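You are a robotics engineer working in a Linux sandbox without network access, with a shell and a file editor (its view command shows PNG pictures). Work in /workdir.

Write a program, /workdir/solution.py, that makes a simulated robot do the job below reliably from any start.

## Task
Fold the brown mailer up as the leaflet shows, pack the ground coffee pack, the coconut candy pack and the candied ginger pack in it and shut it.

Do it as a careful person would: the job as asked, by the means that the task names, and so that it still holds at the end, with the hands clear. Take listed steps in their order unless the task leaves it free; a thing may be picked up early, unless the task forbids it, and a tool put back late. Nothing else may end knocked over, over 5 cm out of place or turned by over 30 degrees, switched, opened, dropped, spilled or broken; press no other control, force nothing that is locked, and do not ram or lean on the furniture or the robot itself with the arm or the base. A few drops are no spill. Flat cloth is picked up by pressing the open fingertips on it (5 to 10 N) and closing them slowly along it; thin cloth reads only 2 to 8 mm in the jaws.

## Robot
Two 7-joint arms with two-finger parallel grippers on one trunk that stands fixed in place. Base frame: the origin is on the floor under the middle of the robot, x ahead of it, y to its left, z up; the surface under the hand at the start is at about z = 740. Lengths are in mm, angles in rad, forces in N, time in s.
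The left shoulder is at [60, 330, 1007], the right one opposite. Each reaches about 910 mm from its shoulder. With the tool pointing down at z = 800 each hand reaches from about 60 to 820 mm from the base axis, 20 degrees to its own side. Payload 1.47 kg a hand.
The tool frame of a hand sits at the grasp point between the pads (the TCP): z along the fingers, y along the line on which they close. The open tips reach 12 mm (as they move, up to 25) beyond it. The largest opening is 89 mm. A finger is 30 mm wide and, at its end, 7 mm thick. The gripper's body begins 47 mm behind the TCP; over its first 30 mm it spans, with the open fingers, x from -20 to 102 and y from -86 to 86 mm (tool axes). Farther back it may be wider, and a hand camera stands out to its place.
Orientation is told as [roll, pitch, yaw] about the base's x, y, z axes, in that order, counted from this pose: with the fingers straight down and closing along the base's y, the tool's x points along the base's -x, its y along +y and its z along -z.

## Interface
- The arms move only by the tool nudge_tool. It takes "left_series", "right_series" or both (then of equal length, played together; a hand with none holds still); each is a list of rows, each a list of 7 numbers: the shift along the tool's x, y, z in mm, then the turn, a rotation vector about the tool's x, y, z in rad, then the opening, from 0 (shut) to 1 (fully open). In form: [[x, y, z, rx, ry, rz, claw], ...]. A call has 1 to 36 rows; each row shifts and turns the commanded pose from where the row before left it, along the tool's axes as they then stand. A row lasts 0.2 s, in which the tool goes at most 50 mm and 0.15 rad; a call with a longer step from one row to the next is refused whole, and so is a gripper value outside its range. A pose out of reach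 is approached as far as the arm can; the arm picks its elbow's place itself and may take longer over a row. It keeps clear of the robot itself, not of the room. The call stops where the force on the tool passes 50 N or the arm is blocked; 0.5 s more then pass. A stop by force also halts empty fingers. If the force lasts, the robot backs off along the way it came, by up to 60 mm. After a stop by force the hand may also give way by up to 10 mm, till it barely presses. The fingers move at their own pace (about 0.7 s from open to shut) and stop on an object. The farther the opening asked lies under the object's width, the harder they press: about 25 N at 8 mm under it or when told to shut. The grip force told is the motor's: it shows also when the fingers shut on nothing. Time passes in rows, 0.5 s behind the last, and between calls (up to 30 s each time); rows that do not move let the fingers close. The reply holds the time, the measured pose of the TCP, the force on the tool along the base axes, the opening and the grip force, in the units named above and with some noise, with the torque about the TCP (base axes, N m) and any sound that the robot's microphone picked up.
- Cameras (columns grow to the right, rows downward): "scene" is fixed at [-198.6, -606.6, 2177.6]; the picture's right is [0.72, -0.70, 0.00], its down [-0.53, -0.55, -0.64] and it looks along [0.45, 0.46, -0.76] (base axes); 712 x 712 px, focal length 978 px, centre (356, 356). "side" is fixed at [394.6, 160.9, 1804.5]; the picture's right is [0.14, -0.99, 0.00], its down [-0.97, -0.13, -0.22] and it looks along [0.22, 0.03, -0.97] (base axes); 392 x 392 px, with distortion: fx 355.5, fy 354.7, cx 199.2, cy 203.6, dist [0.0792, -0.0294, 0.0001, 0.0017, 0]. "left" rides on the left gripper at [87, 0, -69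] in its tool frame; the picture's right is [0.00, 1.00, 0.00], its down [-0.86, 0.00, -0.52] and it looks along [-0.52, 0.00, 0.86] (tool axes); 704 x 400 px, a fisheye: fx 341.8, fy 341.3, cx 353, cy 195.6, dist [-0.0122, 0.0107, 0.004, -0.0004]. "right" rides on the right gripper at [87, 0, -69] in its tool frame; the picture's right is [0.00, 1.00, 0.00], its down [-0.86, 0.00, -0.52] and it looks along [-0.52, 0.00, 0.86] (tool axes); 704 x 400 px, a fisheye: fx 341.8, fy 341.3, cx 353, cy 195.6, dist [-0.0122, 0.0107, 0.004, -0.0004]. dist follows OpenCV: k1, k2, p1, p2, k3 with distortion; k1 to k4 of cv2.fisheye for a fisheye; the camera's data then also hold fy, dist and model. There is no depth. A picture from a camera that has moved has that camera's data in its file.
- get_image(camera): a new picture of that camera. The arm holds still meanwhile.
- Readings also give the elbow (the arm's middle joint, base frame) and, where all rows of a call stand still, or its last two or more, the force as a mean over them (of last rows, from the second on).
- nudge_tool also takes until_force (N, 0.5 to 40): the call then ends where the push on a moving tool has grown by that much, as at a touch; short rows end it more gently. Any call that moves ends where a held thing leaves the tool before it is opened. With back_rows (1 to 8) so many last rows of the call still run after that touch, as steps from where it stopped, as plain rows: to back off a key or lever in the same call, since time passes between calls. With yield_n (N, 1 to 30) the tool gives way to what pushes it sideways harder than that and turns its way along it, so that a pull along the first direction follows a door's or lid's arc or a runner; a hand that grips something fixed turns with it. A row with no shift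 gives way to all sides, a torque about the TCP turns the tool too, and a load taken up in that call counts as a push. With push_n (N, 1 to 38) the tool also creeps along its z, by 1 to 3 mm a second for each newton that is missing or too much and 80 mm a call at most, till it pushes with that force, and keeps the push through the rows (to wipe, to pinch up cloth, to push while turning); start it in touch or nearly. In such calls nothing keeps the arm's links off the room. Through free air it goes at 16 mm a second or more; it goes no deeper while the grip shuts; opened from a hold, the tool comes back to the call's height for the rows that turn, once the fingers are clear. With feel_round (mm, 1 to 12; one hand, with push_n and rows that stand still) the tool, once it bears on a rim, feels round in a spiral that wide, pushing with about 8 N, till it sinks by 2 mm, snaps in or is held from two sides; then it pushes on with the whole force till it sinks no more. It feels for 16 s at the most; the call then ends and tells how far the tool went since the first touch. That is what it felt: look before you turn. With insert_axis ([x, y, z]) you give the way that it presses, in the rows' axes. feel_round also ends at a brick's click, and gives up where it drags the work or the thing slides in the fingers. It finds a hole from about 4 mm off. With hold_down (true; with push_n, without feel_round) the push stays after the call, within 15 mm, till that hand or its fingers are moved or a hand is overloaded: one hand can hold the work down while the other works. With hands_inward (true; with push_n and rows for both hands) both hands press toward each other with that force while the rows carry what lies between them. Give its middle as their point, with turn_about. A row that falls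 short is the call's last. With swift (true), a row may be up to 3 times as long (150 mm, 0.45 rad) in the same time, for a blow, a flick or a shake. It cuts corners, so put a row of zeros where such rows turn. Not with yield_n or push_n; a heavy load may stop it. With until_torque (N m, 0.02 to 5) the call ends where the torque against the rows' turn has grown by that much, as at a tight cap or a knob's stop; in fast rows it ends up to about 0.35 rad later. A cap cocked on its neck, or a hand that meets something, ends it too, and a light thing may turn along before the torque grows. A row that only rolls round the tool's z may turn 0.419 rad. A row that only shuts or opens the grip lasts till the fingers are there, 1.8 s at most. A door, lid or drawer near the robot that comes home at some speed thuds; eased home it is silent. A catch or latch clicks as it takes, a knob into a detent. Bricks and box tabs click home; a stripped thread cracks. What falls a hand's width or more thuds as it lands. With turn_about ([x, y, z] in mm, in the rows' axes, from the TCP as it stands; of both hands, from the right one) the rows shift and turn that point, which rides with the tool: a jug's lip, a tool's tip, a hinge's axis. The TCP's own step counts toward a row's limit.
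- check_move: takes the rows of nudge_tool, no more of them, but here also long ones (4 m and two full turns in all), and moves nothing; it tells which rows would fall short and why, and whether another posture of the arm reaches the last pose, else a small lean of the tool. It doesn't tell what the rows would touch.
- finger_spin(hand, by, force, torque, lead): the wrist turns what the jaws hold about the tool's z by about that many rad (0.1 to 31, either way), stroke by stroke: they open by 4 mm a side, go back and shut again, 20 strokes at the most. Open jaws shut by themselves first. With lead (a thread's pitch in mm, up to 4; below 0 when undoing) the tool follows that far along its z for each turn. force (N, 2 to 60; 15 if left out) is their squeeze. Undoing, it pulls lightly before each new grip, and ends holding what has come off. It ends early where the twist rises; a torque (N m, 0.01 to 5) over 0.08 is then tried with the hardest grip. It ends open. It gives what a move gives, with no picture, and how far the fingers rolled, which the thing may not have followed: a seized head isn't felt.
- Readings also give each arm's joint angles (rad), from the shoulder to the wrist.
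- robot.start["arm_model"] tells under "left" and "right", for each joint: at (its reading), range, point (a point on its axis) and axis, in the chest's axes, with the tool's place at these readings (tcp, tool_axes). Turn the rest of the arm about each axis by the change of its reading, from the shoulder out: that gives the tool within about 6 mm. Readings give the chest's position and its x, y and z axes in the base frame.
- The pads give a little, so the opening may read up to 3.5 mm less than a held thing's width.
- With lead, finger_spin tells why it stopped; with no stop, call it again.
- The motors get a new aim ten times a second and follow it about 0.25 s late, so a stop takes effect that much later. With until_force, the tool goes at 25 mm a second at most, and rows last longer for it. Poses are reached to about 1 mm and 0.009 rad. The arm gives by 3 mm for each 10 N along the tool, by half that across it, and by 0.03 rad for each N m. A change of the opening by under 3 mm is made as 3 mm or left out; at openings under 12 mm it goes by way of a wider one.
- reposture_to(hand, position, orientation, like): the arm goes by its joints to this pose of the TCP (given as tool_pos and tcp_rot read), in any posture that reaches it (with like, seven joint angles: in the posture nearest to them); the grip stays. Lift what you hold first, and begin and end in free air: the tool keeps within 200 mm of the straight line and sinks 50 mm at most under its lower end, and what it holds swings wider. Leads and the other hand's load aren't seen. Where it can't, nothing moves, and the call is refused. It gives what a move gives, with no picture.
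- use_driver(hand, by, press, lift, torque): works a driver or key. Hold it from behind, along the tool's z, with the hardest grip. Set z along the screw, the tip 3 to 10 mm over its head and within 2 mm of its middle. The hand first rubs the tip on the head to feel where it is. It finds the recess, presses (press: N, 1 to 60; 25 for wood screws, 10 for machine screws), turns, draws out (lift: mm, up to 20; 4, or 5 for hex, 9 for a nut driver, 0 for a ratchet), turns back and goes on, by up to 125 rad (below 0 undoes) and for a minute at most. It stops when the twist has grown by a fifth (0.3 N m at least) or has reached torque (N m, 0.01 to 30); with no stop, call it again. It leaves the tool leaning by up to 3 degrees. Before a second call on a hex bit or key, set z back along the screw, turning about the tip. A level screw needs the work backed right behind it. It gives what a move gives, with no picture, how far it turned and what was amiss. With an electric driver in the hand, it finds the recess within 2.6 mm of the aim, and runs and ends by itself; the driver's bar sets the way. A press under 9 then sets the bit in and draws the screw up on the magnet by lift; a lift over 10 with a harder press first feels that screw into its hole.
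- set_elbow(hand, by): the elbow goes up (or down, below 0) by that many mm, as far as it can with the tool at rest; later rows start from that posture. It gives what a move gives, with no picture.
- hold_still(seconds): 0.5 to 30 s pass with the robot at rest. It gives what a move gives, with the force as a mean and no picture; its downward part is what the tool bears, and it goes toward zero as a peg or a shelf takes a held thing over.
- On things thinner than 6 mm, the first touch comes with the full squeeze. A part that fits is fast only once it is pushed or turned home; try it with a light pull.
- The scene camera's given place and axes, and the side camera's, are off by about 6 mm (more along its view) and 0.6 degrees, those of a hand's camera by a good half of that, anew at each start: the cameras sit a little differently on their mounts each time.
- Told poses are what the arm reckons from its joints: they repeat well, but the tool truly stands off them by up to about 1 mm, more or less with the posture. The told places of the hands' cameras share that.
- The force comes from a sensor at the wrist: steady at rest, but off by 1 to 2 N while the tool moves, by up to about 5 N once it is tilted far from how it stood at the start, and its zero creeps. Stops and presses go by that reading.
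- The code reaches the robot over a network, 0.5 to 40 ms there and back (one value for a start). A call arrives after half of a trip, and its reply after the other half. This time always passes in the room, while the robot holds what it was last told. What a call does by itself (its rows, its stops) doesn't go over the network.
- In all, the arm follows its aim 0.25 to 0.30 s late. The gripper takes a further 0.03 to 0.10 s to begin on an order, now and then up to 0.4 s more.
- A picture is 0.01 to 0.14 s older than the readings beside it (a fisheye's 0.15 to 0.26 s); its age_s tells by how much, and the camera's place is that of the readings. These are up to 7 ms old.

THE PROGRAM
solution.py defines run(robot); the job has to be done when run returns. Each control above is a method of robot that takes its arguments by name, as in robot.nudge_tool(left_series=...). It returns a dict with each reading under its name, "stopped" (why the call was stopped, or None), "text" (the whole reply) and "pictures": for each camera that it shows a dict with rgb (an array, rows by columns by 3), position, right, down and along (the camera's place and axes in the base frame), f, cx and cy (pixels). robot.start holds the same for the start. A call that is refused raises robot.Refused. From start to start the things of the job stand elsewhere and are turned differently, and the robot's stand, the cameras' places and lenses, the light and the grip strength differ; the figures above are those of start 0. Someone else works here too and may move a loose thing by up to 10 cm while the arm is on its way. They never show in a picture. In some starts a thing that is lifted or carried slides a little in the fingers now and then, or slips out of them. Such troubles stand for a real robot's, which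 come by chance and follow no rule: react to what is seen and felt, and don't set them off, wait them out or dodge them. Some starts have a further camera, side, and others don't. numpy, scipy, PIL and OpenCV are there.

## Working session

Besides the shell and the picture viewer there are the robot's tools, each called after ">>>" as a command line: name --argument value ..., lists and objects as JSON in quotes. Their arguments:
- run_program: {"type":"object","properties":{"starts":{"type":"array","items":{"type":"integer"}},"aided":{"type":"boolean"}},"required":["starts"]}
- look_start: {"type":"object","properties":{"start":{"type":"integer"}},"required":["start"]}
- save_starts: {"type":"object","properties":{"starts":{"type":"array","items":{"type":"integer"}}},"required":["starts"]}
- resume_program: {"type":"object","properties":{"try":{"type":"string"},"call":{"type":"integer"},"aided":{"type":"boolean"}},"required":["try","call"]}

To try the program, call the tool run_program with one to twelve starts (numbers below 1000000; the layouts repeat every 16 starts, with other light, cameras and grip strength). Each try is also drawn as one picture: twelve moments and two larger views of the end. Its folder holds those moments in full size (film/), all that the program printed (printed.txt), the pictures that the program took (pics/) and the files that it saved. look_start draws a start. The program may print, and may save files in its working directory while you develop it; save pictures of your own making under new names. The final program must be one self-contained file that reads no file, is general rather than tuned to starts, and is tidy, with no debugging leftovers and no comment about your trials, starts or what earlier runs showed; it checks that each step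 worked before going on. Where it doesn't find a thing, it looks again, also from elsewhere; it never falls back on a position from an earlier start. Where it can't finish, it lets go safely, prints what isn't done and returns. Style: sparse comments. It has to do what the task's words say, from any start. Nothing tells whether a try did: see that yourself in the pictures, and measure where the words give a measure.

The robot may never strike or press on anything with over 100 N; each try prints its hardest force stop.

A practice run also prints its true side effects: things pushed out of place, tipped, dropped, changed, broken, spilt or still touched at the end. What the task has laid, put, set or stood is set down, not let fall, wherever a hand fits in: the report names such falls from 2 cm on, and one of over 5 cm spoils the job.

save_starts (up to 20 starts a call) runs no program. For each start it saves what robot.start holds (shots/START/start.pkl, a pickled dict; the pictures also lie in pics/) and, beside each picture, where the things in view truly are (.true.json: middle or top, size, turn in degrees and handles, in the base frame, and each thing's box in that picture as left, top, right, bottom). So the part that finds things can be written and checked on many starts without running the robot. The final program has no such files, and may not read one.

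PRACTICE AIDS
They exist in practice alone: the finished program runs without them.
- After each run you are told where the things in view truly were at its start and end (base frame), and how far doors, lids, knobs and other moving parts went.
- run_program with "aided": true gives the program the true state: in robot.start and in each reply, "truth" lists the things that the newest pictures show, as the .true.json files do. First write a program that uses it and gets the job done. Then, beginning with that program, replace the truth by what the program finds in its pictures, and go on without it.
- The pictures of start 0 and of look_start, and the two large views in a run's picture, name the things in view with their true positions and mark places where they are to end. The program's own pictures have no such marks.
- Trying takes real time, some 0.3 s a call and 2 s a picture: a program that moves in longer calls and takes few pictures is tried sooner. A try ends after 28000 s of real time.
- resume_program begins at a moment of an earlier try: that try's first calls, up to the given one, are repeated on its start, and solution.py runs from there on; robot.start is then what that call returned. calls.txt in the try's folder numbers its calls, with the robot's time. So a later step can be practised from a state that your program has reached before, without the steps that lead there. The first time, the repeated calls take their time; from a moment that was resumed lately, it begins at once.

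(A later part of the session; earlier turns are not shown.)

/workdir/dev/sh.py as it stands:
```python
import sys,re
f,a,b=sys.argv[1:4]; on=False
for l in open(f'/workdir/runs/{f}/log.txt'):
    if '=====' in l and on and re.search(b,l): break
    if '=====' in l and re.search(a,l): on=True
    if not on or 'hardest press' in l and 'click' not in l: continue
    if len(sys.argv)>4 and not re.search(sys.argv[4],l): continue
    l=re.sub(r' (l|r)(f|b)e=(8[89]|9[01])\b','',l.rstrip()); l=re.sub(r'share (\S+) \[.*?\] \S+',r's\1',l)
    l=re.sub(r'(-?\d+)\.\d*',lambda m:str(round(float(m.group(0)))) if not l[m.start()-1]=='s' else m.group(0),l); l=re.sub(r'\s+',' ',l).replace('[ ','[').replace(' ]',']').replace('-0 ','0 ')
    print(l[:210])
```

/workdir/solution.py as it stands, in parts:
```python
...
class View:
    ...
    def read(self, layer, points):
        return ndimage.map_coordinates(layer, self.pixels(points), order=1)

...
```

```bash
cd /workdir && r=$(ls runs | tail -1); python3 dev/sh.py $r probe zzz "=====|TROUBLE|stages|click|x2|truth|stop" | sed -E 's/ [lr][fb]e=[0-9]*//g; s/ \[\(.cof.*//; s/x2 .* ERR/ERR/' | cut -c1-130
```

```text
[2] ===== probe
[2] ===== fold left t=614 edge 429 clicks 0
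[13] TROUBLE open ['fold_side:1143', 'curl_side:1173', '<genexpr>:1173', 'rolling_side:1524']
[16] truth [537 -48] -90 f=90 b=90 lo=84 lt=87 li=7
[30] look1 mailer ERR [0 0] 0 TRUE f=82 b=82 lo=51 lt=49 tilt 0
[30] stages [-1081 -830 -119 0 -134 -345]
[71] TROUBLE late ['fold_side:1144', 'wring_side:1188', 'wringing_side:1527']
[74] truth [536 -50] -90 f=91 b=90 lo=90 lt=79 li=88
[88] look3 mailer ERR [1 0] -1 TRUE f=82 b=82 lo=52 lt=58 li=47 tilt 0
[88] stages [-1242 -1934 -1195 -577 0 -257]
[125] stop: stopped in row 5 (left hand): the held thing left the tool; the commanded pose is now the
[128] TROUBLE wring ['fold_side:1144', 'wring_side:1189', 'wringing_side:1527']
[131] truth [537 -48] -90 f=89 b=88 lo=90 lt=71 li=109
[145] look5 mailer ERR [1 0] -1 TRUE f=89 b=88 lo=90 lt=79 li=100 tilt 0
[145] stages [-1688 -2540 -1797 -1323 -803 0]
[178] note: ['heard: click']
[193] look7 mailer ERR [1 0] 0 TRUE f=91 b=91 lo=90 lt=95 li=85 tilt 0
[196] truth [538 -48] -91 f=91 b=91 lo=90 lt=95 li=85
[196] ===== fold right t=912 edge 429 clicks 1
[224] TROUBLE open ['fold_side:1143', 'curl_side:1173', '<genexpr>:1173', 'rolling_side:1524']
[227] truth [538 0] -90 f=91 b=91 lo=90 lt=94 li=86 ro=84 rt=88 ri=7
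[241] look10 mailer ERR [-1 -1] 0 TRUE f=91 lo=90 lt=93 li=86 ro=51 rt=50 tilt 0
[241] stages [-1152 -999 -215 0 -161 -381]
[272] stop: stopped in row 7 (right hand): the held thing left the tool; the commanded pose is now the
[274] TROUBLE pinch ['fold_side:1144', 'wring_side:1187', '<genexpr>:1187', 'pinching_side:1521']
[277] truth [535 1] -90 f=91 b=91 lo=90 lt=94 li=87 ro=90 rt=98 ri=51
[291] look12 mailer ERR [1 -2] 0 TRUE f=90 lo=90 lt=92 li=87 ro=52 rt=58 ri=27 tilt 0
[291] stages [-1156 -1807 -1175 -387 0 -94]
[311] TROUBLE late ['fold_side:1144', 'wring_side:1188', 'wringing_side:1527']
[314] truth [535 -1] -90 f=90 b=90 lo=90 lt=93 li=88 ro=89 rt=85 ri=79
[328] look14 mailer ERR [1 -2] 0 TRUE f=90 lo=90 lt=92 li=88 ro=52 rt=58 ri=41 tilt 0
[328] stages [-1182 -1870 -1223 -448 0 -157]
[355] note: ['heard: click']
[381] look16 mailer ERR [0 1] 0 TRUE f=90 b=90 lo=90 lt=91 li=88 ro=90 rt=95 ri=84 tilt 0
[384] truth [532 -5] -90 f=90 b=90 lo=90 lt=91 li=88 ro=90 rt=95 ri=84
```

```bash
cd /workdir && cat src/final.sh && ls src && bash src/final.sh; wc -l solution.py; grep -n -i -E "truth|pickle|open\(" solution.py; python -m pyflakes solution.py 2>&1 | head; python -c "import ast;ast.parse(open('/workdir/solution.py').read())"
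```

```text
#!/bin/bash
cd /workdir/src; cat a_geo.py b_see.py c_arms.py d_poses.py e_job.py > ../solution.py; python3 -m py_compile ../solution.py && echo ok
a_geo.py
b_see.py
c_arms.py
d_poses.py
e_job.py
final.sh
mk.sh
z_dev.py
ok
1308 solution.py
python3.13: No module named pyflakes
```

```bash
cd /workdir && cp solution.py final_v3.py && sed -n 1,480p solution.py
```

```text
"""Folds the mailer, packs the three packs into it and shuts it. Lengths are in mm, angles in degrees."""
import itertools
import re
from contextlib import suppress

import cv2
import numpy as np
from scipy import ndimage
from scipy.spatial.transform import Rotation

X, Y, Z = np.eye(3)
DOWN = np.diag([-1.0, 1.0, -1.0])
SIDE = {'left': -1, 'right': 1}
OTHER = {'left': 'right', 'right': 'left'}
TABLE = 740.0
JAWS = 88.9
PACKS = ('coffee pack', 'coconut pack', 'ginger pack')


class Trouble(Exception):
    pass


def vec(*a):
    return np.array(a, float)


def unit(v):
    return v / np.linalg.norm(v)


def sin(angle):
    return np.sin(np.radians(angle))


def cos(angle):
    return np.cos(np.radians(angle))


def wrap(angle):
    return (angle + 180) % 360 - 180


def rot(axis, angle):
    return Rotation.from_rotvec(axis * np.radians(angle)).as_matrix()


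def frame(z, x):
    z = unit(z)
    x = unit(x - z * (x @ z))
    return np.column_stack([x, np.cross(z, x), z])


def reach(gap):
    """How far the fingertips stand out beyond the TCP at this opening."""
    return np.sqrt(55 ** 2 - (gap / 2 - 9) ** 2) - 29.95


# ---------------------------------------------------------------- shapes

class Panel:
    """A convex slab, hinged on its parent: its half-spaces, points along its rims and points on its face."""

    def __init__(self, outline, parent=None, hinge=Z, axis=X, thick=3):
        self.parent, self.hinge, self.axis = parent, hinge, axis
        corners = np.array([(*c, 0) for c in outline], float)
        normals, offsets, rim, runs = [Z, -Z], [thick, 0], [], []
        for a, b in zip(corners, np.roll(corners, -1, 0)):
            out = unit(np.cross(b - a, Z))
            normals.append(out * np.sign(out @ (a - corners.mean(0))))
            offsets.append(normals[-1] @ a)
            n = max(1, int(np.linalg.norm(b - a) / 7))
            rim += [a + (b - a) * (k + 0.5) / n + z * Z for k in range(n) for z in (0, thick)]
            runs += [unit(b - a)] * 2 * n
        self.normals, self.offsets, self.rim, self.runs = map(np.array, (normals, offsets, rim, runs))
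        grid = np.mgrid[-207:208:18, -100:250:20, thick:thick + 1].reshape(3, -1).T * vec(1, 1, 1)
        self.face = grid[np.all(grid @ self.normals[2:].T < self.offsets[2:] - 1, 1)]


def mirrored(half):
    return half + [(-u, v) for u, v in half[::-1]]


def blank():
    """The mailer's panels, in its own axes: x along the box, y towards the lid, z up from the table."""
    panels = {
        'base': Panel(mirrored([(103, -52), (103, 52)])),
        'front': Panel(mirrored([(100, -105), (100, -52)]), 'base', vec(0, -52, 1.5), -X),
        'back': Panel(mirrored([(100, 52), (100, 105)]), 'base', vec(0, 52, 1.5)),
        'lid': Panel(mirrored([(92, 105), (92, 204)]), 'back', vec(0, 105, 1.5)),
        'tuck': Panel(mirrored([(89, 204), (89, 234), (82, 246), (68, 252)]), 'lid', vec(0, 204, 1.5)),
    }
    ear = [(100, 54), (145, 54), (148, 57), (148, 88), (124, 101), (100, 103)]
    wing = [(92, 107), (104, 111), (117, 121), (128, 134), (137.5, 152), (137.5, 183), (92, 199)]
    for side, s in SIDE.items():
        for name, parent, outline in (
                ('front ear', 'front', [(u, -v) for u, v in ear]),
                ('back ear', 'back', ear),
                ('wing', 'lid', wing),
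                ('outer', 'base', [(103, -53), (156, -53), (156, 53), (103, 53)]),
                ('top', side + ' outer', [(156, -50), (163, -49), (163, 49), (156, 50)]),
                ('inner', side + ' top', [(163, -48.5), (215, -46), (215, 46), (163, 48.5)])):
            panels[f'{side} {name}'] = Panel([(s * u, v) for u, v in outline], parent,
                                             vec(s * outline[0][0], 0, 1.5), -s * Y)
    return panels


MAILER = blank()
PACK = {'body': Panel(mirrored([(22, -35), (22, 35)]), thick=22)}


class Thing:
    """Where the mailer or a pack lies and how it is folded, and hand poses told in its axes."""

    def __init__(self, name, x, y, yaw, angles=()):
        self.name, self.origin, self.yaw, self.axes = name, vec(x, y, TABLE), yaw, rot(Z, yaw)
        self.shape = PACK if name in PACKS else MAILER
        self.angles = dict.fromkeys(self.shape, 0.0) | dict(angles)

    def moved(self, x, y, yaw):
        return Thing(self.name, self.origin[0] + x, self.origin[1] + y, self.yaw + yaw, self.angles)

    def folded(self, angles):
        return Thing(self.name, *self.origin[:2], self.yaw, self.angles | angles)

    def panels(self):
        """Each panel with its turn and shift."""
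        placed = {None: (None, self.axes, self.origin)}
        for name, panel in self.shape.items():
            _, R, t = placed[panel.parent]
            turn = rot(panel.axis, self.angles[name])
            placed[name] = panel, R @ turn, t + R @ (panel.hinge - turn @ panel.hinge)
        return [placed[name] for name in self.shape]

    def rims(self):
        parts = [(panel.rim @ R.T + t, panel.runs @ R.T) for panel, R, t in self.panels()]
        return [np.vstack(part) for part in zip(*parts)]

    def faces(self):
        return np.vstack([panel.face @ R.T + t for panel, R, t in self.panels()])

    def covers(self, eye, points):
        """Which of the rays from the eye through these points meet it."""
        met = np.zeros(len(points), bool)
        for panel, R, t in self.panels():
            rate = panel.normals @ R.T @ (points - eye).T + 1e-9
            far = (panel.offsets - panel.normals @ R.T @ (eye - t))[:, None] / rate
            met |= np.where(rate < 0, far, 0).max(0) < np.where(rate > 0, far, np.inf).min(0)
        return met

    def at(self, point):
        return self.origin + self.axes @ point

    def off(self, other):
        """Roughly how far its points lie from those of the other."""
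        size = 35 if self.shape is PACK else 100
        return np.linalg.norm(self.origin - other.origin) + size * abs(np.radians(wrap(self.yaw - other.yaw)))

    def tips(self, point, R, gap=0):
        """The pose with the middle between the fingertips at this point."""
        return self.at(point - R[:, 2] * reach(gap)), self.axes @ R, gap

    def touch(self, point, normal, R):
        """The pose with the shut fingers' end against the face that has this outward normal."""
        n = R.T @ normal
        return self.tips(point + normal * (15 * abs(n[0]) + 6 * abs(n[1])), R)


# ---------------------------------------------------------------- seeing

def ramp(values, low, high):
    return np.clip((values - low) / (high - low), 0, 1)


def tones(rgb):
    """Log of red over green, of blue over green, and of green."""
    r, g, b = np.log(cv2.GaussianBlur(rgb.astype(np.float32), (0, 0), 0.7) + 4).transpose(2, 0, 1)
    return np.dstack([r - g, b - g, g])


def table_tone(rgb):
    """The middling tone among the bright greenish pixels."""
    found = tones(rgb).reshape(-1, 3)
    return np.median(found[(found[:, 0] < 0.03) & (found[:, 2] > np.percentile(found[:, 2], 60))], 0)


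def hulls(mask):
    """The mask with its patches made convex, which takes in a pale label."""
    out = np.zeros(mask.shape, np.float32)
    for patch in cv2.findContours(mask.astype(np.uint8), cv2.RETR_EXTERNAL, cv2.CHAIN_APPROX_SIMPLE)[0]:
        if cv2.contourArea(patch) > 20:
            cv2.fillConvexPoly(out, cv2.convexHull(patch), 1)
    return cv2.GaussianBlur(out, (0, 0), 0.7)


class View:
    """A hand camera's picture, sorted by its colours as they differ from the table's."""

    def __init__(self, hand, picture, table, mount):
        self.hand, self.picture = hand, picture
        self.seat(mount)
        red, blue, light = (tones(picture['rgb']) - table).transpose(2, 0, 1)
        brown, pink = (0.79 * red - 0.61 * blue) / 0.356, (0.61 * red + 0.79 * blue) / 0.2
        card = ramp(brown, 0, 1) * ramp(pink, 1, 0) * (light > -1.7)
        vivid = (pink < -0.9) & (blue < -0.12) & (light > -1.7)
        printed = hulls(vivid)
        self.table = ramp(np.hypot(brown, 1.2 * pink), 1, 0) * (light > -1.1) * (1 - printed)
        self.ground = self.table + ramp(pink, 0, 1) * (brown > 0.8) * (light > -0.8)
        self.solid = np.maximum(card, printed)
        self.colour = {
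            'mailer': card,
            'coffee pack': hulls((card > 0.5) & (brown > 1.25) & (brown < 2.25) & (light < -0.55)),
            'coconut pack': hulls(vivid & (brown < 1.2)),
            'ginger pack': hulls((brown > 2) & (light > -0.75)),
        }

    def seat(self, mount):
        """Corrects the camera's told place by a shift and a turn in its own axes."""
        told = np.column_stack([self.picture[k] for k in ('right', 'down', 'along')])
        self.eye = self.picture['position'] + told @ mount[:3]
        self.axes = told @ Rotation.from_rotvec(np.radians(mount[3:])).as_matrix()

    def pixels(self, points):
        c = self.picture
        x, y, z = np.moveaxis((points - self.eye) @ self.axes, -1, 0)
        r = np.hypot(x, y) + 1e-9
        angle = np.minimum(np.arctan2(r, z), 1.5)
        scale = angle * (1 + sum(k * angle ** (2 * i + 2) for i, k in enumerate(c['dist']))) / r
        return c['cy'] + c['fy'] * y * scale, c['cx'] + c['f'] * x * scale

    def read(self, layer, points):
        return ndimage.map_coordinates(layer, self.pixels(points), order=1)

    def border(self, points, out, span):
        """At what multiple of `out` from each point a thing gives way to the ground; nan where none does."""
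        steps = np.linspace(-span, span, 21)
        band = max(2, span / 6) * vec(0.5, 1, 1.5)
        at = points[:, None, None] + out[:, None, None] * (steps[:, None] + np.r_[-band, band])[..., None]
        score = self.read(self.solid, at[:, :, :3]).mean(2) * self.read(self.ground, at[:, :, 3:]).mean(2)
        best = (score - 0.15 * abs(steps) / span).argmax(1)
        peak = score[np.arange(len(best)), best]
        weight = np.maximum(score - 0.6 * peak[:, None], 0) * (abs(steps - steps[best, None]) < 2 * band[1]) + 1e-9
        return np.where((peak > 0.4) & (best % 20 > 0), weight @ steps / weight.sum(1), np.nan)

    def outline(self, thing, span):
        """The rim points found on a thing's outline, the planes through the eye in which they were seen, and how
        many ought to have been found."""
        points, runs = thing.rims()
        out = np.cross(points - self.eye, runs)
        out /= np.linalg.norm(out, axis=1)[:, None]
        side = thing.covers(self.eye, points - 0.5 * out) * 1 - thing.covers(self.eye, points + 0.5 * out)
        out *= side[:, None] * np.linalg.norm(points - self.eye, axis=1)[:, None] / self.picture['f']
        index = np.flatnonzero(~thing.covers(self.eye, points + 5 * out) & (side != 0))
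        points, runs, out, side = points[index], runs[index], out[index], side[index, None]
        found = self.border(points, out, span)
        seen = np.isfinite(found)
        shown = np.minimum(*(self.read(self.solid + self.ground, points + by * out) for by in (-3, 3))) > 0.6
        planes = (np.cross(points + found[:, None] * out - self.eye, runs) * side)[seen]
        return index[seen], planes / np.linalg.norm(planes, axis=1)[:, None] @ self.axes, np.sum(shown | seen)


def fit(thing, views, loose=(), mounts=()):
    """Moves a thing, bends its loose panels (name: how far it may be off) and reseats the cameras whose mounts are
    given, till its outline lies on that in the pictures. Also returns the share of the outline that agrees."""
    loose = dict(loose)
    doubt = vec(40, 40, 20, *loose.values(), *[3, 3, 3, 0.4, 0.4, 0.4] * len(mounts))

    def state(x):
        for hand, mount in zip(mounts, x[3 + len(loose):].reshape(-1, 6)):
            mounts[hand] = mount
        for view in views if mounts else ():
            view.seat(mounts[view.hand])
        return thing.moved(*x[:3]).folded({name: thing.angles[name] + by for name, by in zip(loose, x[3:])})

    def misses(x):
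        points = state(x).rims()[0]
        rays = [(points[index] - view.eye) @ view.axes for view, (index, _, _) in zip(views, seen)]
        return np.concatenate([view.picture['f'] * np.sum(ray * planes, 1) / np.linalg.norm(ray, axis=1)
                               for view, ray, (_, planes, _) in zip(views, rays, seen)])

    x = np.zeros(len(doubt))
    for span in (16, 10, 6, 4, 4):
        seen = [view.outline(state(x), span) for view in views]
        miss = misses(x)
        slope = np.column_stack([(misses(x + 0.05 * d) - miss) / 0.05 for d in np.eye(len(x))])
        step = np.zeros(len(x))
        for scale in span * vec(0.6, 0.4, 0.3, 0.3, 0.3):
            weighted = slope.T * 0.5 / (1 + ((miss + slope @ step) / scale) ** 2) ** 2
            step = np.linalg.solve(weighted @ slope + np.diag(doubt ** -2), -weighted @ miss - x / doubt ** 2)
        x += step
    least = 16 if thing.shape is PACK else 50
    return state(x), np.sum(abs(misses(x)) < 2) / max(sum(s[2] for s in seen), least)


def search(thing, views, x, y, turn):
    """The place, within these spans, where a thing lies best on its colour in the pictures."""
    step = 10 if thing.shape is PACK else 16
    points = thing.faces() - thing.origin
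    shifts = np.mgrid[-x:x + 1:step, -y:y + 1:step, :1].reshape(3, -1).T
    layers = [view.colour[thing.name] - 0.7 * view.ground for view in views]
    best = []
    for yaw in np.arange(-turn, turn + 1, 160 / step):
        at = thing.origin + shifts[:, None] + points @ rot(Z, yaw).T
        score = sum(view.read(layer, at).sum(1) for view, layer in zip(views, layers))
        best.append((score.max(), *shifts[score.argmax(), :2], yaw))
    return thing.moved(*max(best)[1:])


def coloured(thing, views):
    """The share of a thing's face that shows its colour, in the picture that shows most."""
    return max(view.read(view.colour[thing.name], thing.faces()).mean() for view in views)


def locate(thing, views, loose=(), x=120, y=120, turn=40):
    """A thing where it was expected or, failing that, within these spans; None if it isn't seen."""
    fits = [fit(thing, views, loose)]
    if fits[0][1] > (0.45 if thing.shape is PACK else 0.7) and fits[0][0].off(thing) < 20:
        return fits[0][0]
    near = search(thing, views, x, y, turn)
    fits += [fit(near.moved(0, 0, by), views, loose) for by in range(0, 180, 30 if thing.shape is PACK else 180)]
    found, share = max(fits, key=lambda f: f[1] * (coloured(f[0], views) > 0.5))
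    return found if share > 0.25 and coloured(found, views) > 0.5 else None


def agreement(box, folds, views):
    """How much card, less the ground, the mailer covers in the pictures with each of these folds."""
    rays = box.at(55 * Y) + np.mgrid[-300:301:5, -350:351:5, :1].reshape(3, -1).T
    scores = np.zeros(len(folds))
    for view in views:
        shown = view.read(view.colour['mailer'] - 2.5 * ramp(view.ground, 0.1, 0.4), rays)
        scores += [shown @ box.folded(fold).covers(view.eye, rays) for fold in folds]
    return scores


def bend(box, name, views):
    """The angle at which a panel is seen, from the one it should have down to flat."""
    angles = np.linspace(box.angles[name], 0, 16)
    return angles[np.argmax(0.7 * angles + agreement(box, [{name: angle} for angle in angles], views))]


def table_edge(views):
    """The x at which the table begins, from cameras that are over it."""
    grid = np.moveaxis(np.mgrid[150:750:2, -500:501:20, TABLE:TABLE + 1], 0, -1)
    votes = sum(view.read(2 * view.table + view.solid - 1, grid).sum((1, 2)) for view in views)
    return 151 + 2 * np.argmin(np.cumsum(votes))


# ---------------------------------------------------------------- moving

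STAY = None, None, None
ELBOW_UP = 0, 0, 0, 115, 0, 69, -120
ELBOW_OUT = -85, 20, 95, 108, -20, 75, -105  # keeps the wrist off its stop when the hand leans far to its own side


def swing_and_yaw(hand, R):
    """Splits an orientation into a tilt and a yaw, counted the way that this wrist turns far."""
    axis = np.cross(-Z, R[:, 2])
    size = np.linalg.norm(axis)
    swing = axis / max(size, 1e-9) * np.arctan2(size, -R[2, 2])
    M = Rotation.from_rotvec(-swing).as_matrix() @ R @ DOWN
    return swing, (45 - SIDE[hand] * np.degrees(np.arctan2(M[1, 0], M[0, 0]))) % 360 - 45


def yawed(hand, yaw):
    return rot(Z, -SIDE[hand] * yaw) @ DOWN


def blend(hand, Ra, Rb, t):
    (sa, ya), (sb, yb) = swing_and_yaw(hand, Ra), swing_and_yaw(hand, Rb)
    return Rotation.from_rotvec(sa + (sb - sa) * t).as_matrix() @ yawed(hand, ya + (yb - ya) * t)


def shoulder(hand):
    return vec(60, -330 * SIDE[hand], 1007)


def stretch(hand, pose):
    """Distance from the shoulder to the wrist; the arm gives out at about 640."""
    fingers = pose[1][:, 2]
    wrist = pose[0] - 247 * fingers - shoulder(hand)
    along = wrist @ fingers
    return np.hypot(np.linalg.norm(wrist - along * fingers) - 76, along)


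def bearing(hand, point):
    """How far inward of straight ahead a point lies, seen from the shoulder."""
    x, y, _ = point - shoulder(hand)
    return np.degrees(np.arctan2(SIDE[hand] * y, x))


def reaches(hand, pose):
    return stretch(hand, pose) < 615 and 15 < swing_and_yaw(hand, pose[1])[1] + bearing(hand, pose[0]) < 340


def shifted(pose, by):
    return pose[0] + by, *pose[1:]


def raised(pose, by):
    return shifted(pose, by * Z)


def backed(pose, by):
    return shifted(pose, -by * pose[1][:, 2])


def swung(pose, point, axis, angle):
    turn = rot(axis, angle)
    return point + turn @ (pose[0] - point), turn @ pose[1], pose[2]


def along_with(pose, thing, goal):
    """The pose as it goes along when the thing is moved to the goal."""
    turn = goal.axes @ thing.axes.T
    return goal.origin + turn @ (pose[0] - thing.origin), turn @ pose[1], pose[2]


class Arms:
    """Moves the hands through poses: place, axes and opening, in the base frame."""

    def __init__(self, robot):
        self.robot, self.last, self.clicks, self.holding = robot, {}, 0, set()
        self.note(robot.start)
        self.aim = {hand: (*self.pose(hand), min(self.gap(hand), JAWS)) for hand in SIDE}

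    def note(self, reply):
        self.last = {**self.last, **reply}
        self.clicks += 'click' in reply.get('text', '').partition('heard:')[2].partition('\n')[0]
        return reply

    def pose(self, hand):
        return vec(*self.last[hand + '_tool_pos']), Rotation.from_euler('xyz', self.last[hand + '_tcp_rot']).as_matrix() @ DOWN

    def gap(self, hand):
        return self.last[hand + '_gripper_width']

    def grips(self, hand):
        """Whether something keeps the jaws from shutting as far as they were told."""
        return self.gap(hand) > self.aim[hand][2] + 1.2

    def force(self, hand):
        return vec(*self.last[hand + '_wrist_force'])

    def picture(self, camera):
        return self.note(self.robot.get_image(camera=camera))['pictures'][camera]

    def _steps(self, ways, step, turn):
        """Cuts the hands' ways into equally many short steps."""
        poses = {hand: [self.aim[hand]] for hand in ways}
        for i in range(max(map(len, ways.values()))):
            legs, n = {}, 1
            for hand, way in ways.items():
                a = poses[hand][-1]
                b = [old if new is None else new for old, new in zip(a, way[min(i, len(way) - 1)])]
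                turns = [blend(hand, a[1], b[1], t) for t in np.linspace(0, 1, 5)]
                angle = 4 * max(Rotation.from_matrix(p.T @ q).magnitude() for p, q in zip(turns, turns[1:]))
                n = max(n, np.linalg.norm(b[0] - a[0]) / step, angle / turn)
                legs[hand] = a, b
            n = int(np.ceil(n - 1e-6))
            for hand, (a, b) in legs.items():
                poses[hand] += [(a[0] + (b[0] - a[0]) * k / n, blend(hand, a[1], b[1], k / n), b[2]) for k in range(1, n + 1)]
        return {hand: way[1:] for hand, way in poses.items()}

    def _rows(self, hand, poses):
        return [[*map(float, a[1].T @ (b[0] - a[0])), *map(float, Rotation.from_matrix(a[1].T @ b[1]).as_rotvec()),
                 float(np.clip(b[2] / JAWS, 0, 1))] for a, b in zip([self.aim[hand]] + poses, poses)]

    def move(self, ways, step=40, turn=0.13, wait=0, **options):
        """Runs each hand through its poses, in which None keeps a part, and then waits that many seconds.
        Returns whether the touch that was asked for ended it."""
        poses = {hand: way + way[-1:] * round(5 * wait) for hand, way in self._steps(ways, step, turn).items()}
        done, total, again = 0, max(map(len, poses.values())), 4
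        while done < total:
            series = {hand + '_series': self._rows(hand, way[done:done + 36]) for hand, way in poses.items()}
            try:
                reply = self.note(self.robot.nudge_tool(**series, **options))
            except self.robot.Refused as refusal:
                raise Trouble(refusal)
            why = reply['stopped'] or next((line for line in reply['text'].split('\n') if 'out of reach' in line), None)
            if not why:
```

```bash
cd /workdir && sed -n 480,900p solution.py
```

```text
            if not why:
                done = min(done + 36, total)
                self.aim.update({hand: way[done - 1] for hand, way in poses.items()})
                continue
            found = re.search(r'row (\d+)', why)
            row = min(done + int(found.group(1)) - 1, total - 1) if found else done
            holders = {hand: [self.aim[hand]] for hand in self.holding - poses.keys()}
            for hand in SIDE:
                force, gap = self.force(hand), (poses[hand][row] if hand in poses else self.aim[hand])[2]
                give = force * vec(0.15, 0.15, 0.3) * (np.linalg.norm(force) > 2)
                self.aim[hand] = shifted((*self.pose(hand), gap), -give)
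            if 'as was asked' in why:
                return True
            if 'held thing' not in why or not again:
                raise Trouble(why)
            if holders:
                self.move(holders)
            done, again = max(row - 1, 0), again - 1
        for hand in poses.keys() - self.holding:
            if np.linalg.norm(self.force(hand)) < 1:
                (p, R, gap), (seen, axes) = self.aim[hand], self.pose(hand)
                self.aim[hand] = p + 0.6 * (seen - p), blend(hand, R, axes, 0.5), gap
        return False

    def go(self, hand, *poses, **how):
        return self.move({hand: list(poses)}, **how)

    def twisted(self, hand):
        """Whether the joints that turn about their links have drifted far from the elbow-up posture."""
        turn, yaw = bearing(hand, self.pose(hand)[0]), swing_and_yaw(hand, self.pose(hand)[1])[1]
        return max(abs(np.degrees(self.last[hand + '_joint angles'][::2]) - (turn, 0, 0, turn + yaw - 180))) > 55

    def posture(self, hand, joints):
        """Takes up the posture nearest to these joint angles, at a place well clear of the work."""
        place = vec(540, -340 * SIDE[hand], 1010)
        with suppress(Trouble):
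            self.go(hand, (place, yawed(hand, 60), None))
        with suppress(self.robot.Refused):
            self.note(self.robot.reposture_to(hand=hand, position=place.tolist(), like=np.radians(joints).tolist(),
                                              orientation=[0, 0, -SIDE[hand] * np.pi / 3]))
            self.aim[hand] = *self.pose(hand), self.aim[hand][2]

    def feel(self, hand, *poses):
        """Goes slowly, and no farther if it meets something."""
        if self.go(hand, *poses, step=10, until_force=7):
            raise Trouble('something is in the way')

    def jaws(self, hand, gap):
        self.go(hand, (None, None, gap), wait=0.6)

    def bear(self, hand, push, most, zero=0):
        """Sinks the hand, by that many mm at most, till it pushes straight down with this force."""
        self.holding.add(hand)
        start = self.pose(hand)[0]
        outward = unit((start - shoulder(hand)) * vec(1, 1, 0))
        for _ in range(16):
            p, force = self.aim[hand][0], self.force(hand) - zero
            down = min(0.3 * (push - force[2]), 5, most - start[2] + self.pose(hand)[0][2])
            if abs(down) < 0.04 * push:
                break
            self.go(hand, (p - down * (Z + 0.28 * outward) + 0.1 * force * vec(1, 1, 0), None, None), step=2.5, wait=0.2)
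        return (self.force(hand) - zero)[2] > 0.7 * push

    def press(self, hand, pose, push):
        """Sets the fingertips down at this pose and presses straight down."""
        self.feel(hand, raised(pose, 4))
        zero = self.force(hand)
        self.go(hand, pose)
        if not self.bear(hand, push, 8, zero):
            raise Trouble('nothing bears under the fingers')

    def lift(self, hand, by=40):
        """Ends a press and raises the hand."""
        p = self.pose(hand)[0]
        self.go(hand, (p + Z, None, None), step=4)
        self.holding.discard(hand)
        self.go(hand, (p + by * Z, None, None))

    def release(self, hand, gap=30, by=60):
        """Ends a grip and draws the hand back."""
        self.go(hand, (*self.pose(hand), None), step=3)
        self.jaws(hand, gap)
        self.holding.discard(hand)
        self.go(hand, backed(self.aim[hand], by), step=20)

    def back_off(self):
        """Lets go and draws the hands up, first the one that was working."""
        for hand in sorted(SIDE, key=self.holding.__contains__):
            with suppress(Trouble):
                self.release(hand, min(self.gap(hand) + 22, JAWS) if self.grips(hand) else None)
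            self.holding.discard(hand)
            with suppress(Trouble):
                self.go(hand, raised(self.aim[hand], max(0, 980 - self.aim[hand][0][2])), step=20)


# ---------------------------------------------------------------- poses at the mailer (s: -1 on its left, 1 on its right)

def leaning(side=0, front=0, camera=-Y):
    """Tool axes with the hand leaning out to the right and to the front by these angles."""
    return frame(vec(-np.tan(np.radians(side)), np.tan(np.radians(front)), -1), camera)


def between(at, knots, *tables):
    return [np.interp(at, knots, table) for table in tables]


def home(hand):
    return vec(390, -340 * SIDE[hand], 1020), yawed(hand, 45), None


def stroke(box, shift, turn, edge):
    """The hands' ways in a drag of the blank part of the way, and where it should end. It lags them a little."""
    sites = mirrored([(103, -50), (160, 0)] + [(103, 50), (95, 105), (80, 198)] * int(box.angles['back'] < 10))
    shift, turn = shift * min(1, 100 / max(np.linalg.norm(shift), 1)), np.clip(turn, -50, 50)

    def gone(part):
        turned = box.moved(0, 0, part * turn)
        return turned.moved(*(box.at(55 * Y) + part * shift - turned.at(55 * Y))[:2], 0)

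    def way(hand, site, track):
        lean = np.interp(max(b.at(site)[0] for b in track), (450, 750), (0, 28))
        R = rot(Y, -lean) @ rot(X, 6 * SIDE[hand]) @ yawed(hand, 25)
        return [b.touch(site, Z, b.axes.T @ R) for b in track]

    for part in (1, 0.7, 0.4):
        track, options = [gone(k) for k in np.linspace(0, part / 0.85, 5)], []
        for pair in itertools.permutations(sites, 2):
            ways = {hand: way(hand, vec(*site, 3), track) for hand, site in zip(SIDE, pair)}
            left, right = (np.array([pose[0] for pose in ways[hand]]) for hand in SIDE)
            apart, near = min(left[:, 1] - right[:, 1]), min(*left[:, 0], *right[:, 0]) - edge
            if apart > 180 and near > 25 and all(reaches(hand, pose) for hand in SIDE for pose in ways[hand]):
                options.append((min(apart, 230) + min(near, 60), ways))
        if options:
            return max(options, key=lambda option: option[0])[1], gone(part)
    raise Trouble('the blank lies out of reach')


def pack_grips(pack, leans=(12,), widths=(44,)):
    """Grips on a pack: hand, pose with the jaws open, width between them, and how awkward it is."""
    for hand, lean, width, turn in itertools.product(SIDE, leans, widths, (0, 180)):
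        across = pack.moved(0, 0, turn + 90 * (width > 44))
        pose = *across.tips(max(10, 3 + 15 * abs(sin(lean))) * Z, leaning(0, lean), width)[:2], min(width + 30, JAWS)
        yaw, far = swing_and_yaw(hand, pose[1])[1], stretch(hand, pose)
        if reaches(hand, pose) and reaches(hand, backed(pose, 110)) and pack.origin[1] * SIDE[hand] < 60:
            yield hand, pose, width, abs(yaw) / 20 + abs(lean) / 3 + max(far, 560) / 5 + width / 2


def on_pack(pack):
    """The nearer hand, its pose with the shut fingers on the pack's top, and the direction in which it reaches."""
    hand = 'left' if pack.origin[1] > 0 else 'right'
    outward = unit((pack.origin - shoulder(hand)) * vec(1, 1, 0))
    ahead = pack.axes.T @ outward
    poses = [pack.touch(22 * Z - 5 * ahead, Z, frame(sin(lean) * ahead - cos(lean) * Z, Z)) for lean in (20, 40, 60)]
    return hand, min(poses, key=lambda pose: max(stretch(hand, pose), 580)), outward


def front_lean(box):
    """How far a hand may lean towards the robot's trunk."""
    return np.interp(box.origin[0], (330, 400), (22, 30))


def flank(box, point):
    """The shut fingers from the front, with their upper flank at this point."""
    R = leaning(0, front_lean(box))
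    return box.tips(point - 15 * R[:, 0] * np.sign(R[2, 0]) + 9 / sin(front_lean(box)) * R[:, 2], R)


def under_front(box, angle):
    """Lifting the front wall and the base together, about the back crease."""
    return flank(box, vec(35, 52 - 157 * cos(angle) - 1.5 * sin(angle), 157 * sin(angle)))


def round_front(box, angle):
    along, normal = vec(0, -cos(angle), sin(angle)), vec(0, -sin(angle), -cos(angle))
    hinge = vec(35, -52, 1.5) + 1.5 * normal
    if angle < 60:
        return flank(box, hinge + 53 * along)
    return box.touch(hinge + 38 * along, normal, leaning(0, np.interp(angle, (90, 120), (front_lean(box), 30))))


def round_back(box, angle):
    u, r, side = between(angle, (15, 45, 100, 112, 120, 128, 135), (125, 118, 112, 100, 60, 0, -20),
                         (118, 118, 115, 110, 90, 50, 38), (50, 50, 50, 40, 15, 0, 0))
    R = leaning(side, camera=Y)
    along, normal = vec(0, cos(angle), sin(angle)), vec(0, sin(angle), -cos(angle))
    past_wing = max(0, R[:, 2] @ normal) * (140 - u) / sin(50)
    return box.touch(vec(u, 52, 1.5) + r * along + (1.5 + past_wing) * normal, normal, R)


def round_back_ear(box, s, angle):
    side, front, z, r, v = between(angle, (0, 50, 90, 130), (50, 48, 25, 5), (0, 12, 20, 18), (14, 16, 20, 22),
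                                   (40, 37, 33, 33), (52, 52, 52, 57))
    along, normal = vec(s * cos(angle), -sin(angle), 0), vec(s * sin(angle), cos(angle), 0)
    return box.touch(vec(s * 100, v, z) + r * along + 1.5 * normal, normal, leaning(s * side, front))


def round_front_ear(box, s, angle):
    along, normal = vec(s * cos(angle), sin(angle), 0), vec(s * sin(angle), -cos(angle), 0)
    return box.touch(vec(s * 100, -52, 14) + 33 * along + 1.5 * normal, normal, leaning())


def round_wing(box, s, angle):
    side, front = between(angle, (0, 50, 90, 130, 160), (35, 35, 20, 5, 0), (0, 10, 18, 22, 25))
    along, normal = vec(s * cos(angle), -sin(angle), 0), vec(s * sin(angle), cos(angle), 0)
    return box.touch(vec(s * 92, 52, 112) + 38 * along + 1.5 * normal, normal, leaning(s * side, front))


def inner_finger(box, s, corner, v, R, gap):
    """The pose with the inner finger's outer corner at this (distance from the middle, height)."""
    inward = R[:, 1] * np.sign(-s * R[0, 1])
    return box.tips(vec(s * corner[0], v, corner[1]) - (gap / 2 + 6) * inward, R, gap)


def raising_side(box, s, angle):
    side, front, v = between(angle, (20, 45, 60, 90), (30, 30, 32, 22), (0, 0, 5, 12), (-35, -25, -15, -3))
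    along, normal = vec(cos(angle), sin(angle)), vec(sin(angle), -cos(angle))
    corner = vec(103, 1.5) + 1.5 * normal
    if angle < 60:
        corner += 112 * along + 22 * vec(-sin(side), -cos(side)) + 6 * vec(cos(side), -sin(side))
    else:
        corner += np.interp(angle, (60, 90), (90, 97)) * along + np.interp(angle, (60, 80), (6, 0)) * normal
    return inner_finger(box, s, corner, v, leaning(s * side, front), 0)


def on_inner_wall(angle, r):
    """A point on the inner wall and its normal, seen from the front, with it tipped this far over the outer one."""
    top = min(0.9 * angle, 88)
    along, normal = vec(-sin(angle), cos(angle)), vec(cos(angle), sin(angle))
    return vec(103 - 7 * sin(top), 54.5 + 7 * cos(top)) + r * along + 1.5 * normal, normal


def tipping_side(box, s, angle, r):
    (u, z), (nu, nz) = on_inner_wall(angle, r)
    return box.touch(vec(s * u, -3, z), vec(s * nu, 0, nz), leaning(s * np.interp(angle, (0, 60), (26, 0)), 12))


def rolling_side(box, s, angle, gap=JAWS):
    """The inner finger rolls the inner wall down. The outer one sinks well outside the outer wall and closes in."""
    r, widest, side = between(angle, (90, 95, 105, 115, 130, 140), (30, 30, 33, 36, 36, 36), (70, 70, 46, 46, 42, 38),
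                              (-6, 10, 6, 0, 0, 0))
    corner = on_inner_wall(angle, r)[0] + vec(-6, 2)
    return inner_finger(box, s, corner, -3, leaning(s * side, 12), min(gap, widest))


def catching_side(box, s, part):
    """The open jaws lean outward: the outer fingertip stands the outer wall up, then the inner one comes down."""
    u, z, side, gap = between(part, (0, 0.1, 0.2, 0.3, 0.65, 0.85, 1), (146, 135, 120, 106, 106, 107, 109),
                              (16, 30, 43, 47, 47, 46, 44), (45, 45, 48, 50, 50, 25, 6), (88, 88, 88, 88, 50, 44, 46))
    return inner_finger(box, s, vec(u, z) + (gap + 6) * vec(-cos(side), sin(side)), -3, leaning(s * side, 12), gap)


def pinching_side(box, s, gap, z):
    return box.tips(vec(s * (104.5 - gap / 2), -3, z), leaning(0, 12), gap)


def wringing_side(box, s, lean, z):
    """The jaws lean inward on the double wall: the inner tip at its foot, the outer pad at its top."""
    gap = 10 * cos(lean) + (55 - z) * sin(lean)
    return *box.tips(vec(s * (94.5 + gap / 2), -3, z), leaning(-s * lean, 12), gap)[:2], 0


def lid_point(lid, tuck, along_lid, along_tuck=0, out=0):
    """A point of the lid, or of the tuck flap, that far outside its middle plane."""
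    last = lid + tuck if along_tuck else lid
    return (vec(0, 52, 54.5) + along_lid * vec(0, -sin(lid), cos(lid)) + along_tuck * vec(0, -sin(last), cos(last))
            + out * vec(0, cos(last), sin(last)))


def on_tuck(box, lid, tuck, gap, r=26):
    return *box.tips(lid_point(lid, tuck, 99, r), rot(X, lid + tuck) @ leaning(45, camera=-X), 3)[:2], gap


def behind_lid(box, lid):
    """The open jaws upright, with the rear fingertip on the lid's outside."""
    return box.tips(20 * X + lid_point(lid, 0, 82, 0, 1.5) - 37.5 * Y, leaning(camera=X), 75)


def astride(box, lid, tuck, along_lid):
    """The jaws astride the edge between lid and tuck flap, one fingertip on each."""
    rear, front = lid_point(lid, tuck, along_lid, 0, 1.5), lid_point(lid, tuck, 99, 33, 1.5)
    return box.tips(20 * X + (rear + front) / 2, frame(np.cross(rear - front, X), X), np.linalg.norm(rear - front))


def pushing_lid(box, z, lean, gap=49):
    """The rear fingertip at this height on the lid, the front one clear of the front wall."""
    R = rot(X, lean) @ leaning(camera=X)
    return box.tips(vec(20, gap - 60, z) + gap / 2 * R[:, 1], R, gap)


# ---------------------------------------------------------------- the job

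def sweep(first, last, step):
    return np.linspace(first, last, 1 + int(np.ceil(abs(last - first) / step)))


def side_stages(hand):
    """How a side wall stands when it is let go on its way from flat to locked."""
    stages = (0, 0, 0), (45, 0, 0), (30, 50, 15), (50, 52, 20), (52, 53, 60), (90, 90, 90)
    return [{hand + ' outer': outer, hand + ' top': top, hand + ' inner': inner} for outer, top, inner in stages]


class Job:
    def __init__(self, robot):
        self.arms = Arms(robot)
        self.tones = {hand: table_tone(self.arms.picture(hand)['rgb']) for hand in SIDE}
        self.mounts = {hand: np.zeros(6) for hand in SIDE}
        self.box, self.edge, self.packs = Thing('mailer', 560, 0, 0), None, {}
        self.seen, self.fitted = [], {}

    def views(self, poses):
        """Pictures from these poses, or from as near as the hands come."""
        a, ways = self.arms, {hand: [pose] for hand, pose in poses.items()}
        with suppress(Trouble):
            a.move(ways)
        for hand, joints in itertools.product(poses, (ELBOW_UP, ELBOW_OUT, ELBOW_UP)):
            if a.aim[hand][0][2] > 950 and a.twisted(hand):
                a.posture(hand, joints)
        with suppress(Trouble):
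            a.move(ways)
        return [View(hand, a.picture(hand), self.tones[hand], self.mounts[hand]) for hand in poses]

    def overview(self, x):
        """Pictures of the whole table, first looking ahead and then to the sides."""
        return [view for place, yaw in (((max(x - 150, 300), 200, 1080), 0), ((x, 230, 1050), 90))
                for view in self.views({hand: (vec(1, -s, 1) * place, yawed(hand, yaw), 0) for hand, s in SIDE.items()})]

    def survey(self):
        guess = locate(self.box, self.views(dict.fromkeys(SIDE, STAY)), (), 300, 300, 180) or self.box
        for back in (30, 150, -90):
            views = self.overview(np.clip(guess.origin[0] - back, 330, 620))
            box = locate(guess, views, (), 300, 300, 180)
            if box:
                break
        else:
            raise Trouble('the blank is not to be seen')
        self.box = fit(box, views, (), self.mounts)[0]
        self.edge = table_edge(views[2:])
        for name in PACKS:
            self.find(name, views)

    def find(self, name, views=None):
        for ahead in (130, 200, 60):
            pack = locate(Thing(name, self.edge + 220, 0, 0), views or self.overview(self.edge + ahead), (), 200, 560, 90)
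            if pack:
                self.packs[name] = pack
                return
            views = None
        raise Trouble(f'the {name} is not to be seen')

    def calibrate(self):
        """Finds how the cameras sit, from the flat blank seen with each hand turned three ways."""
        box = self.look()
        views = []
        for point, lean, camera in ((vec(150, -60, 230), 0, -Y), (vec(150, 130, 210), 25, Y), (vec(130, 40, 220), 0, X)):
            views += self.views({hand: box.tips(point * vec(s, 1, 1), leaning(0, lean, camera * vec(s, 1, 1)))
                                 for hand, s in SIDE.items()})
        self.box = fit(box, views, (), self.mounts)[0]

    def look(self, hands=SIDE):
        """Finds the mailer again with the hands that are free."""
        loose = {name: 3 if angle == 90 else 8 if angle else 2 for name, angle in self.box.angles.items() if name != 'base'}
        x, y = self.box.faces().mean(0)[:2]
        for back, apart, z in ((110, 170, 980), (150, 240, 1080)):
            self.seen = self.views({hand: (vec(max(x - back, 240), np.clip(y - SIDE[hand] * apart, -270, 270), z), DOWN, 0)
                                    for hand in hands if hand not in self.arms.holding})
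            box = locate(self.box, self.seen, loose)
            if box:
                self.box, self.fitted = box.folded(self.box.angles), box.angles
                return self.box
        raise Trouble('the mailer is not to be seen')

    def confirm(self, slack=7):
        """Looks whether the mailer is where it was taken hold of."""
        before = self.box
        if self.look().off(before) > slack:
            raise Trouble('the mailer has shifted')
        return self.box

    def expect(self, angles, slack):
        """Looks whether these folds have taken."""
        self.box = self.box.folded(angles)
        self.look()
        for name, angle in angles.items():
            seen = min(bend(self.box, name, self.seen), self.fitted[name])
            if seen < angle - slack:
                self.box = self.box.folded({name: seen})
                raise Trouble(f'the {name} stands at {seen:.0f} degrees only')

    # Packs

    def rake(self, name):
        """Drags a pack that is too far off to be gripped a little nearer."""
        a = self.arms
        hand, pose, outward = on_pack(self.packs[name])
        by = min(60, self.packs[name].origin[0] - self.edge - 60)
        if by < 15 or stretch(hand, pose) > 638:
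            raise Trouble(f'the {name} lies out of reach')
        a.move({hand: [backed(raised(pose, 40), 110), raised(pose, 25)], OTHER[hand]: [home(OTHER[hand])]})
        with suppress(Trouble):
            a.press(hand, pose, 7)
            a.go(hand, shifted(a.aim[hand], -by * outward), step=8)
        a.lift(hand, 40)
        a.go(hand, backed(raised(a.aim[hand], 80), 110))
        self.find(name)

    def take(self, name, **choice):
        """Grips a pack, looking again on the way. Returns the hand and the pack as it lay."""
        a = self.arms
        for _ in range(6):
            grips = list(pack_grips(self.packs[name], **choice))
            if not grips:
                self.rake(name)
                continue
            hand, pose, width, _ = min(grips, key=lambda grip: grip[3])
            guess = self.packs[name]
            a.move({hand: [(None, None, pose[2])], OTHER[hand]: [home(OTHER[hand])]})
            pack = locate(guess, self.views({hand: backed(pose, 110)}), turn=90)
            if not pack:
                self.find(name)
                continue
            pack = self.packs[name] = pack.moved(0, 0, 180 * (abs(wrap(pack.yaw - guess.yaw)) > 90))
```

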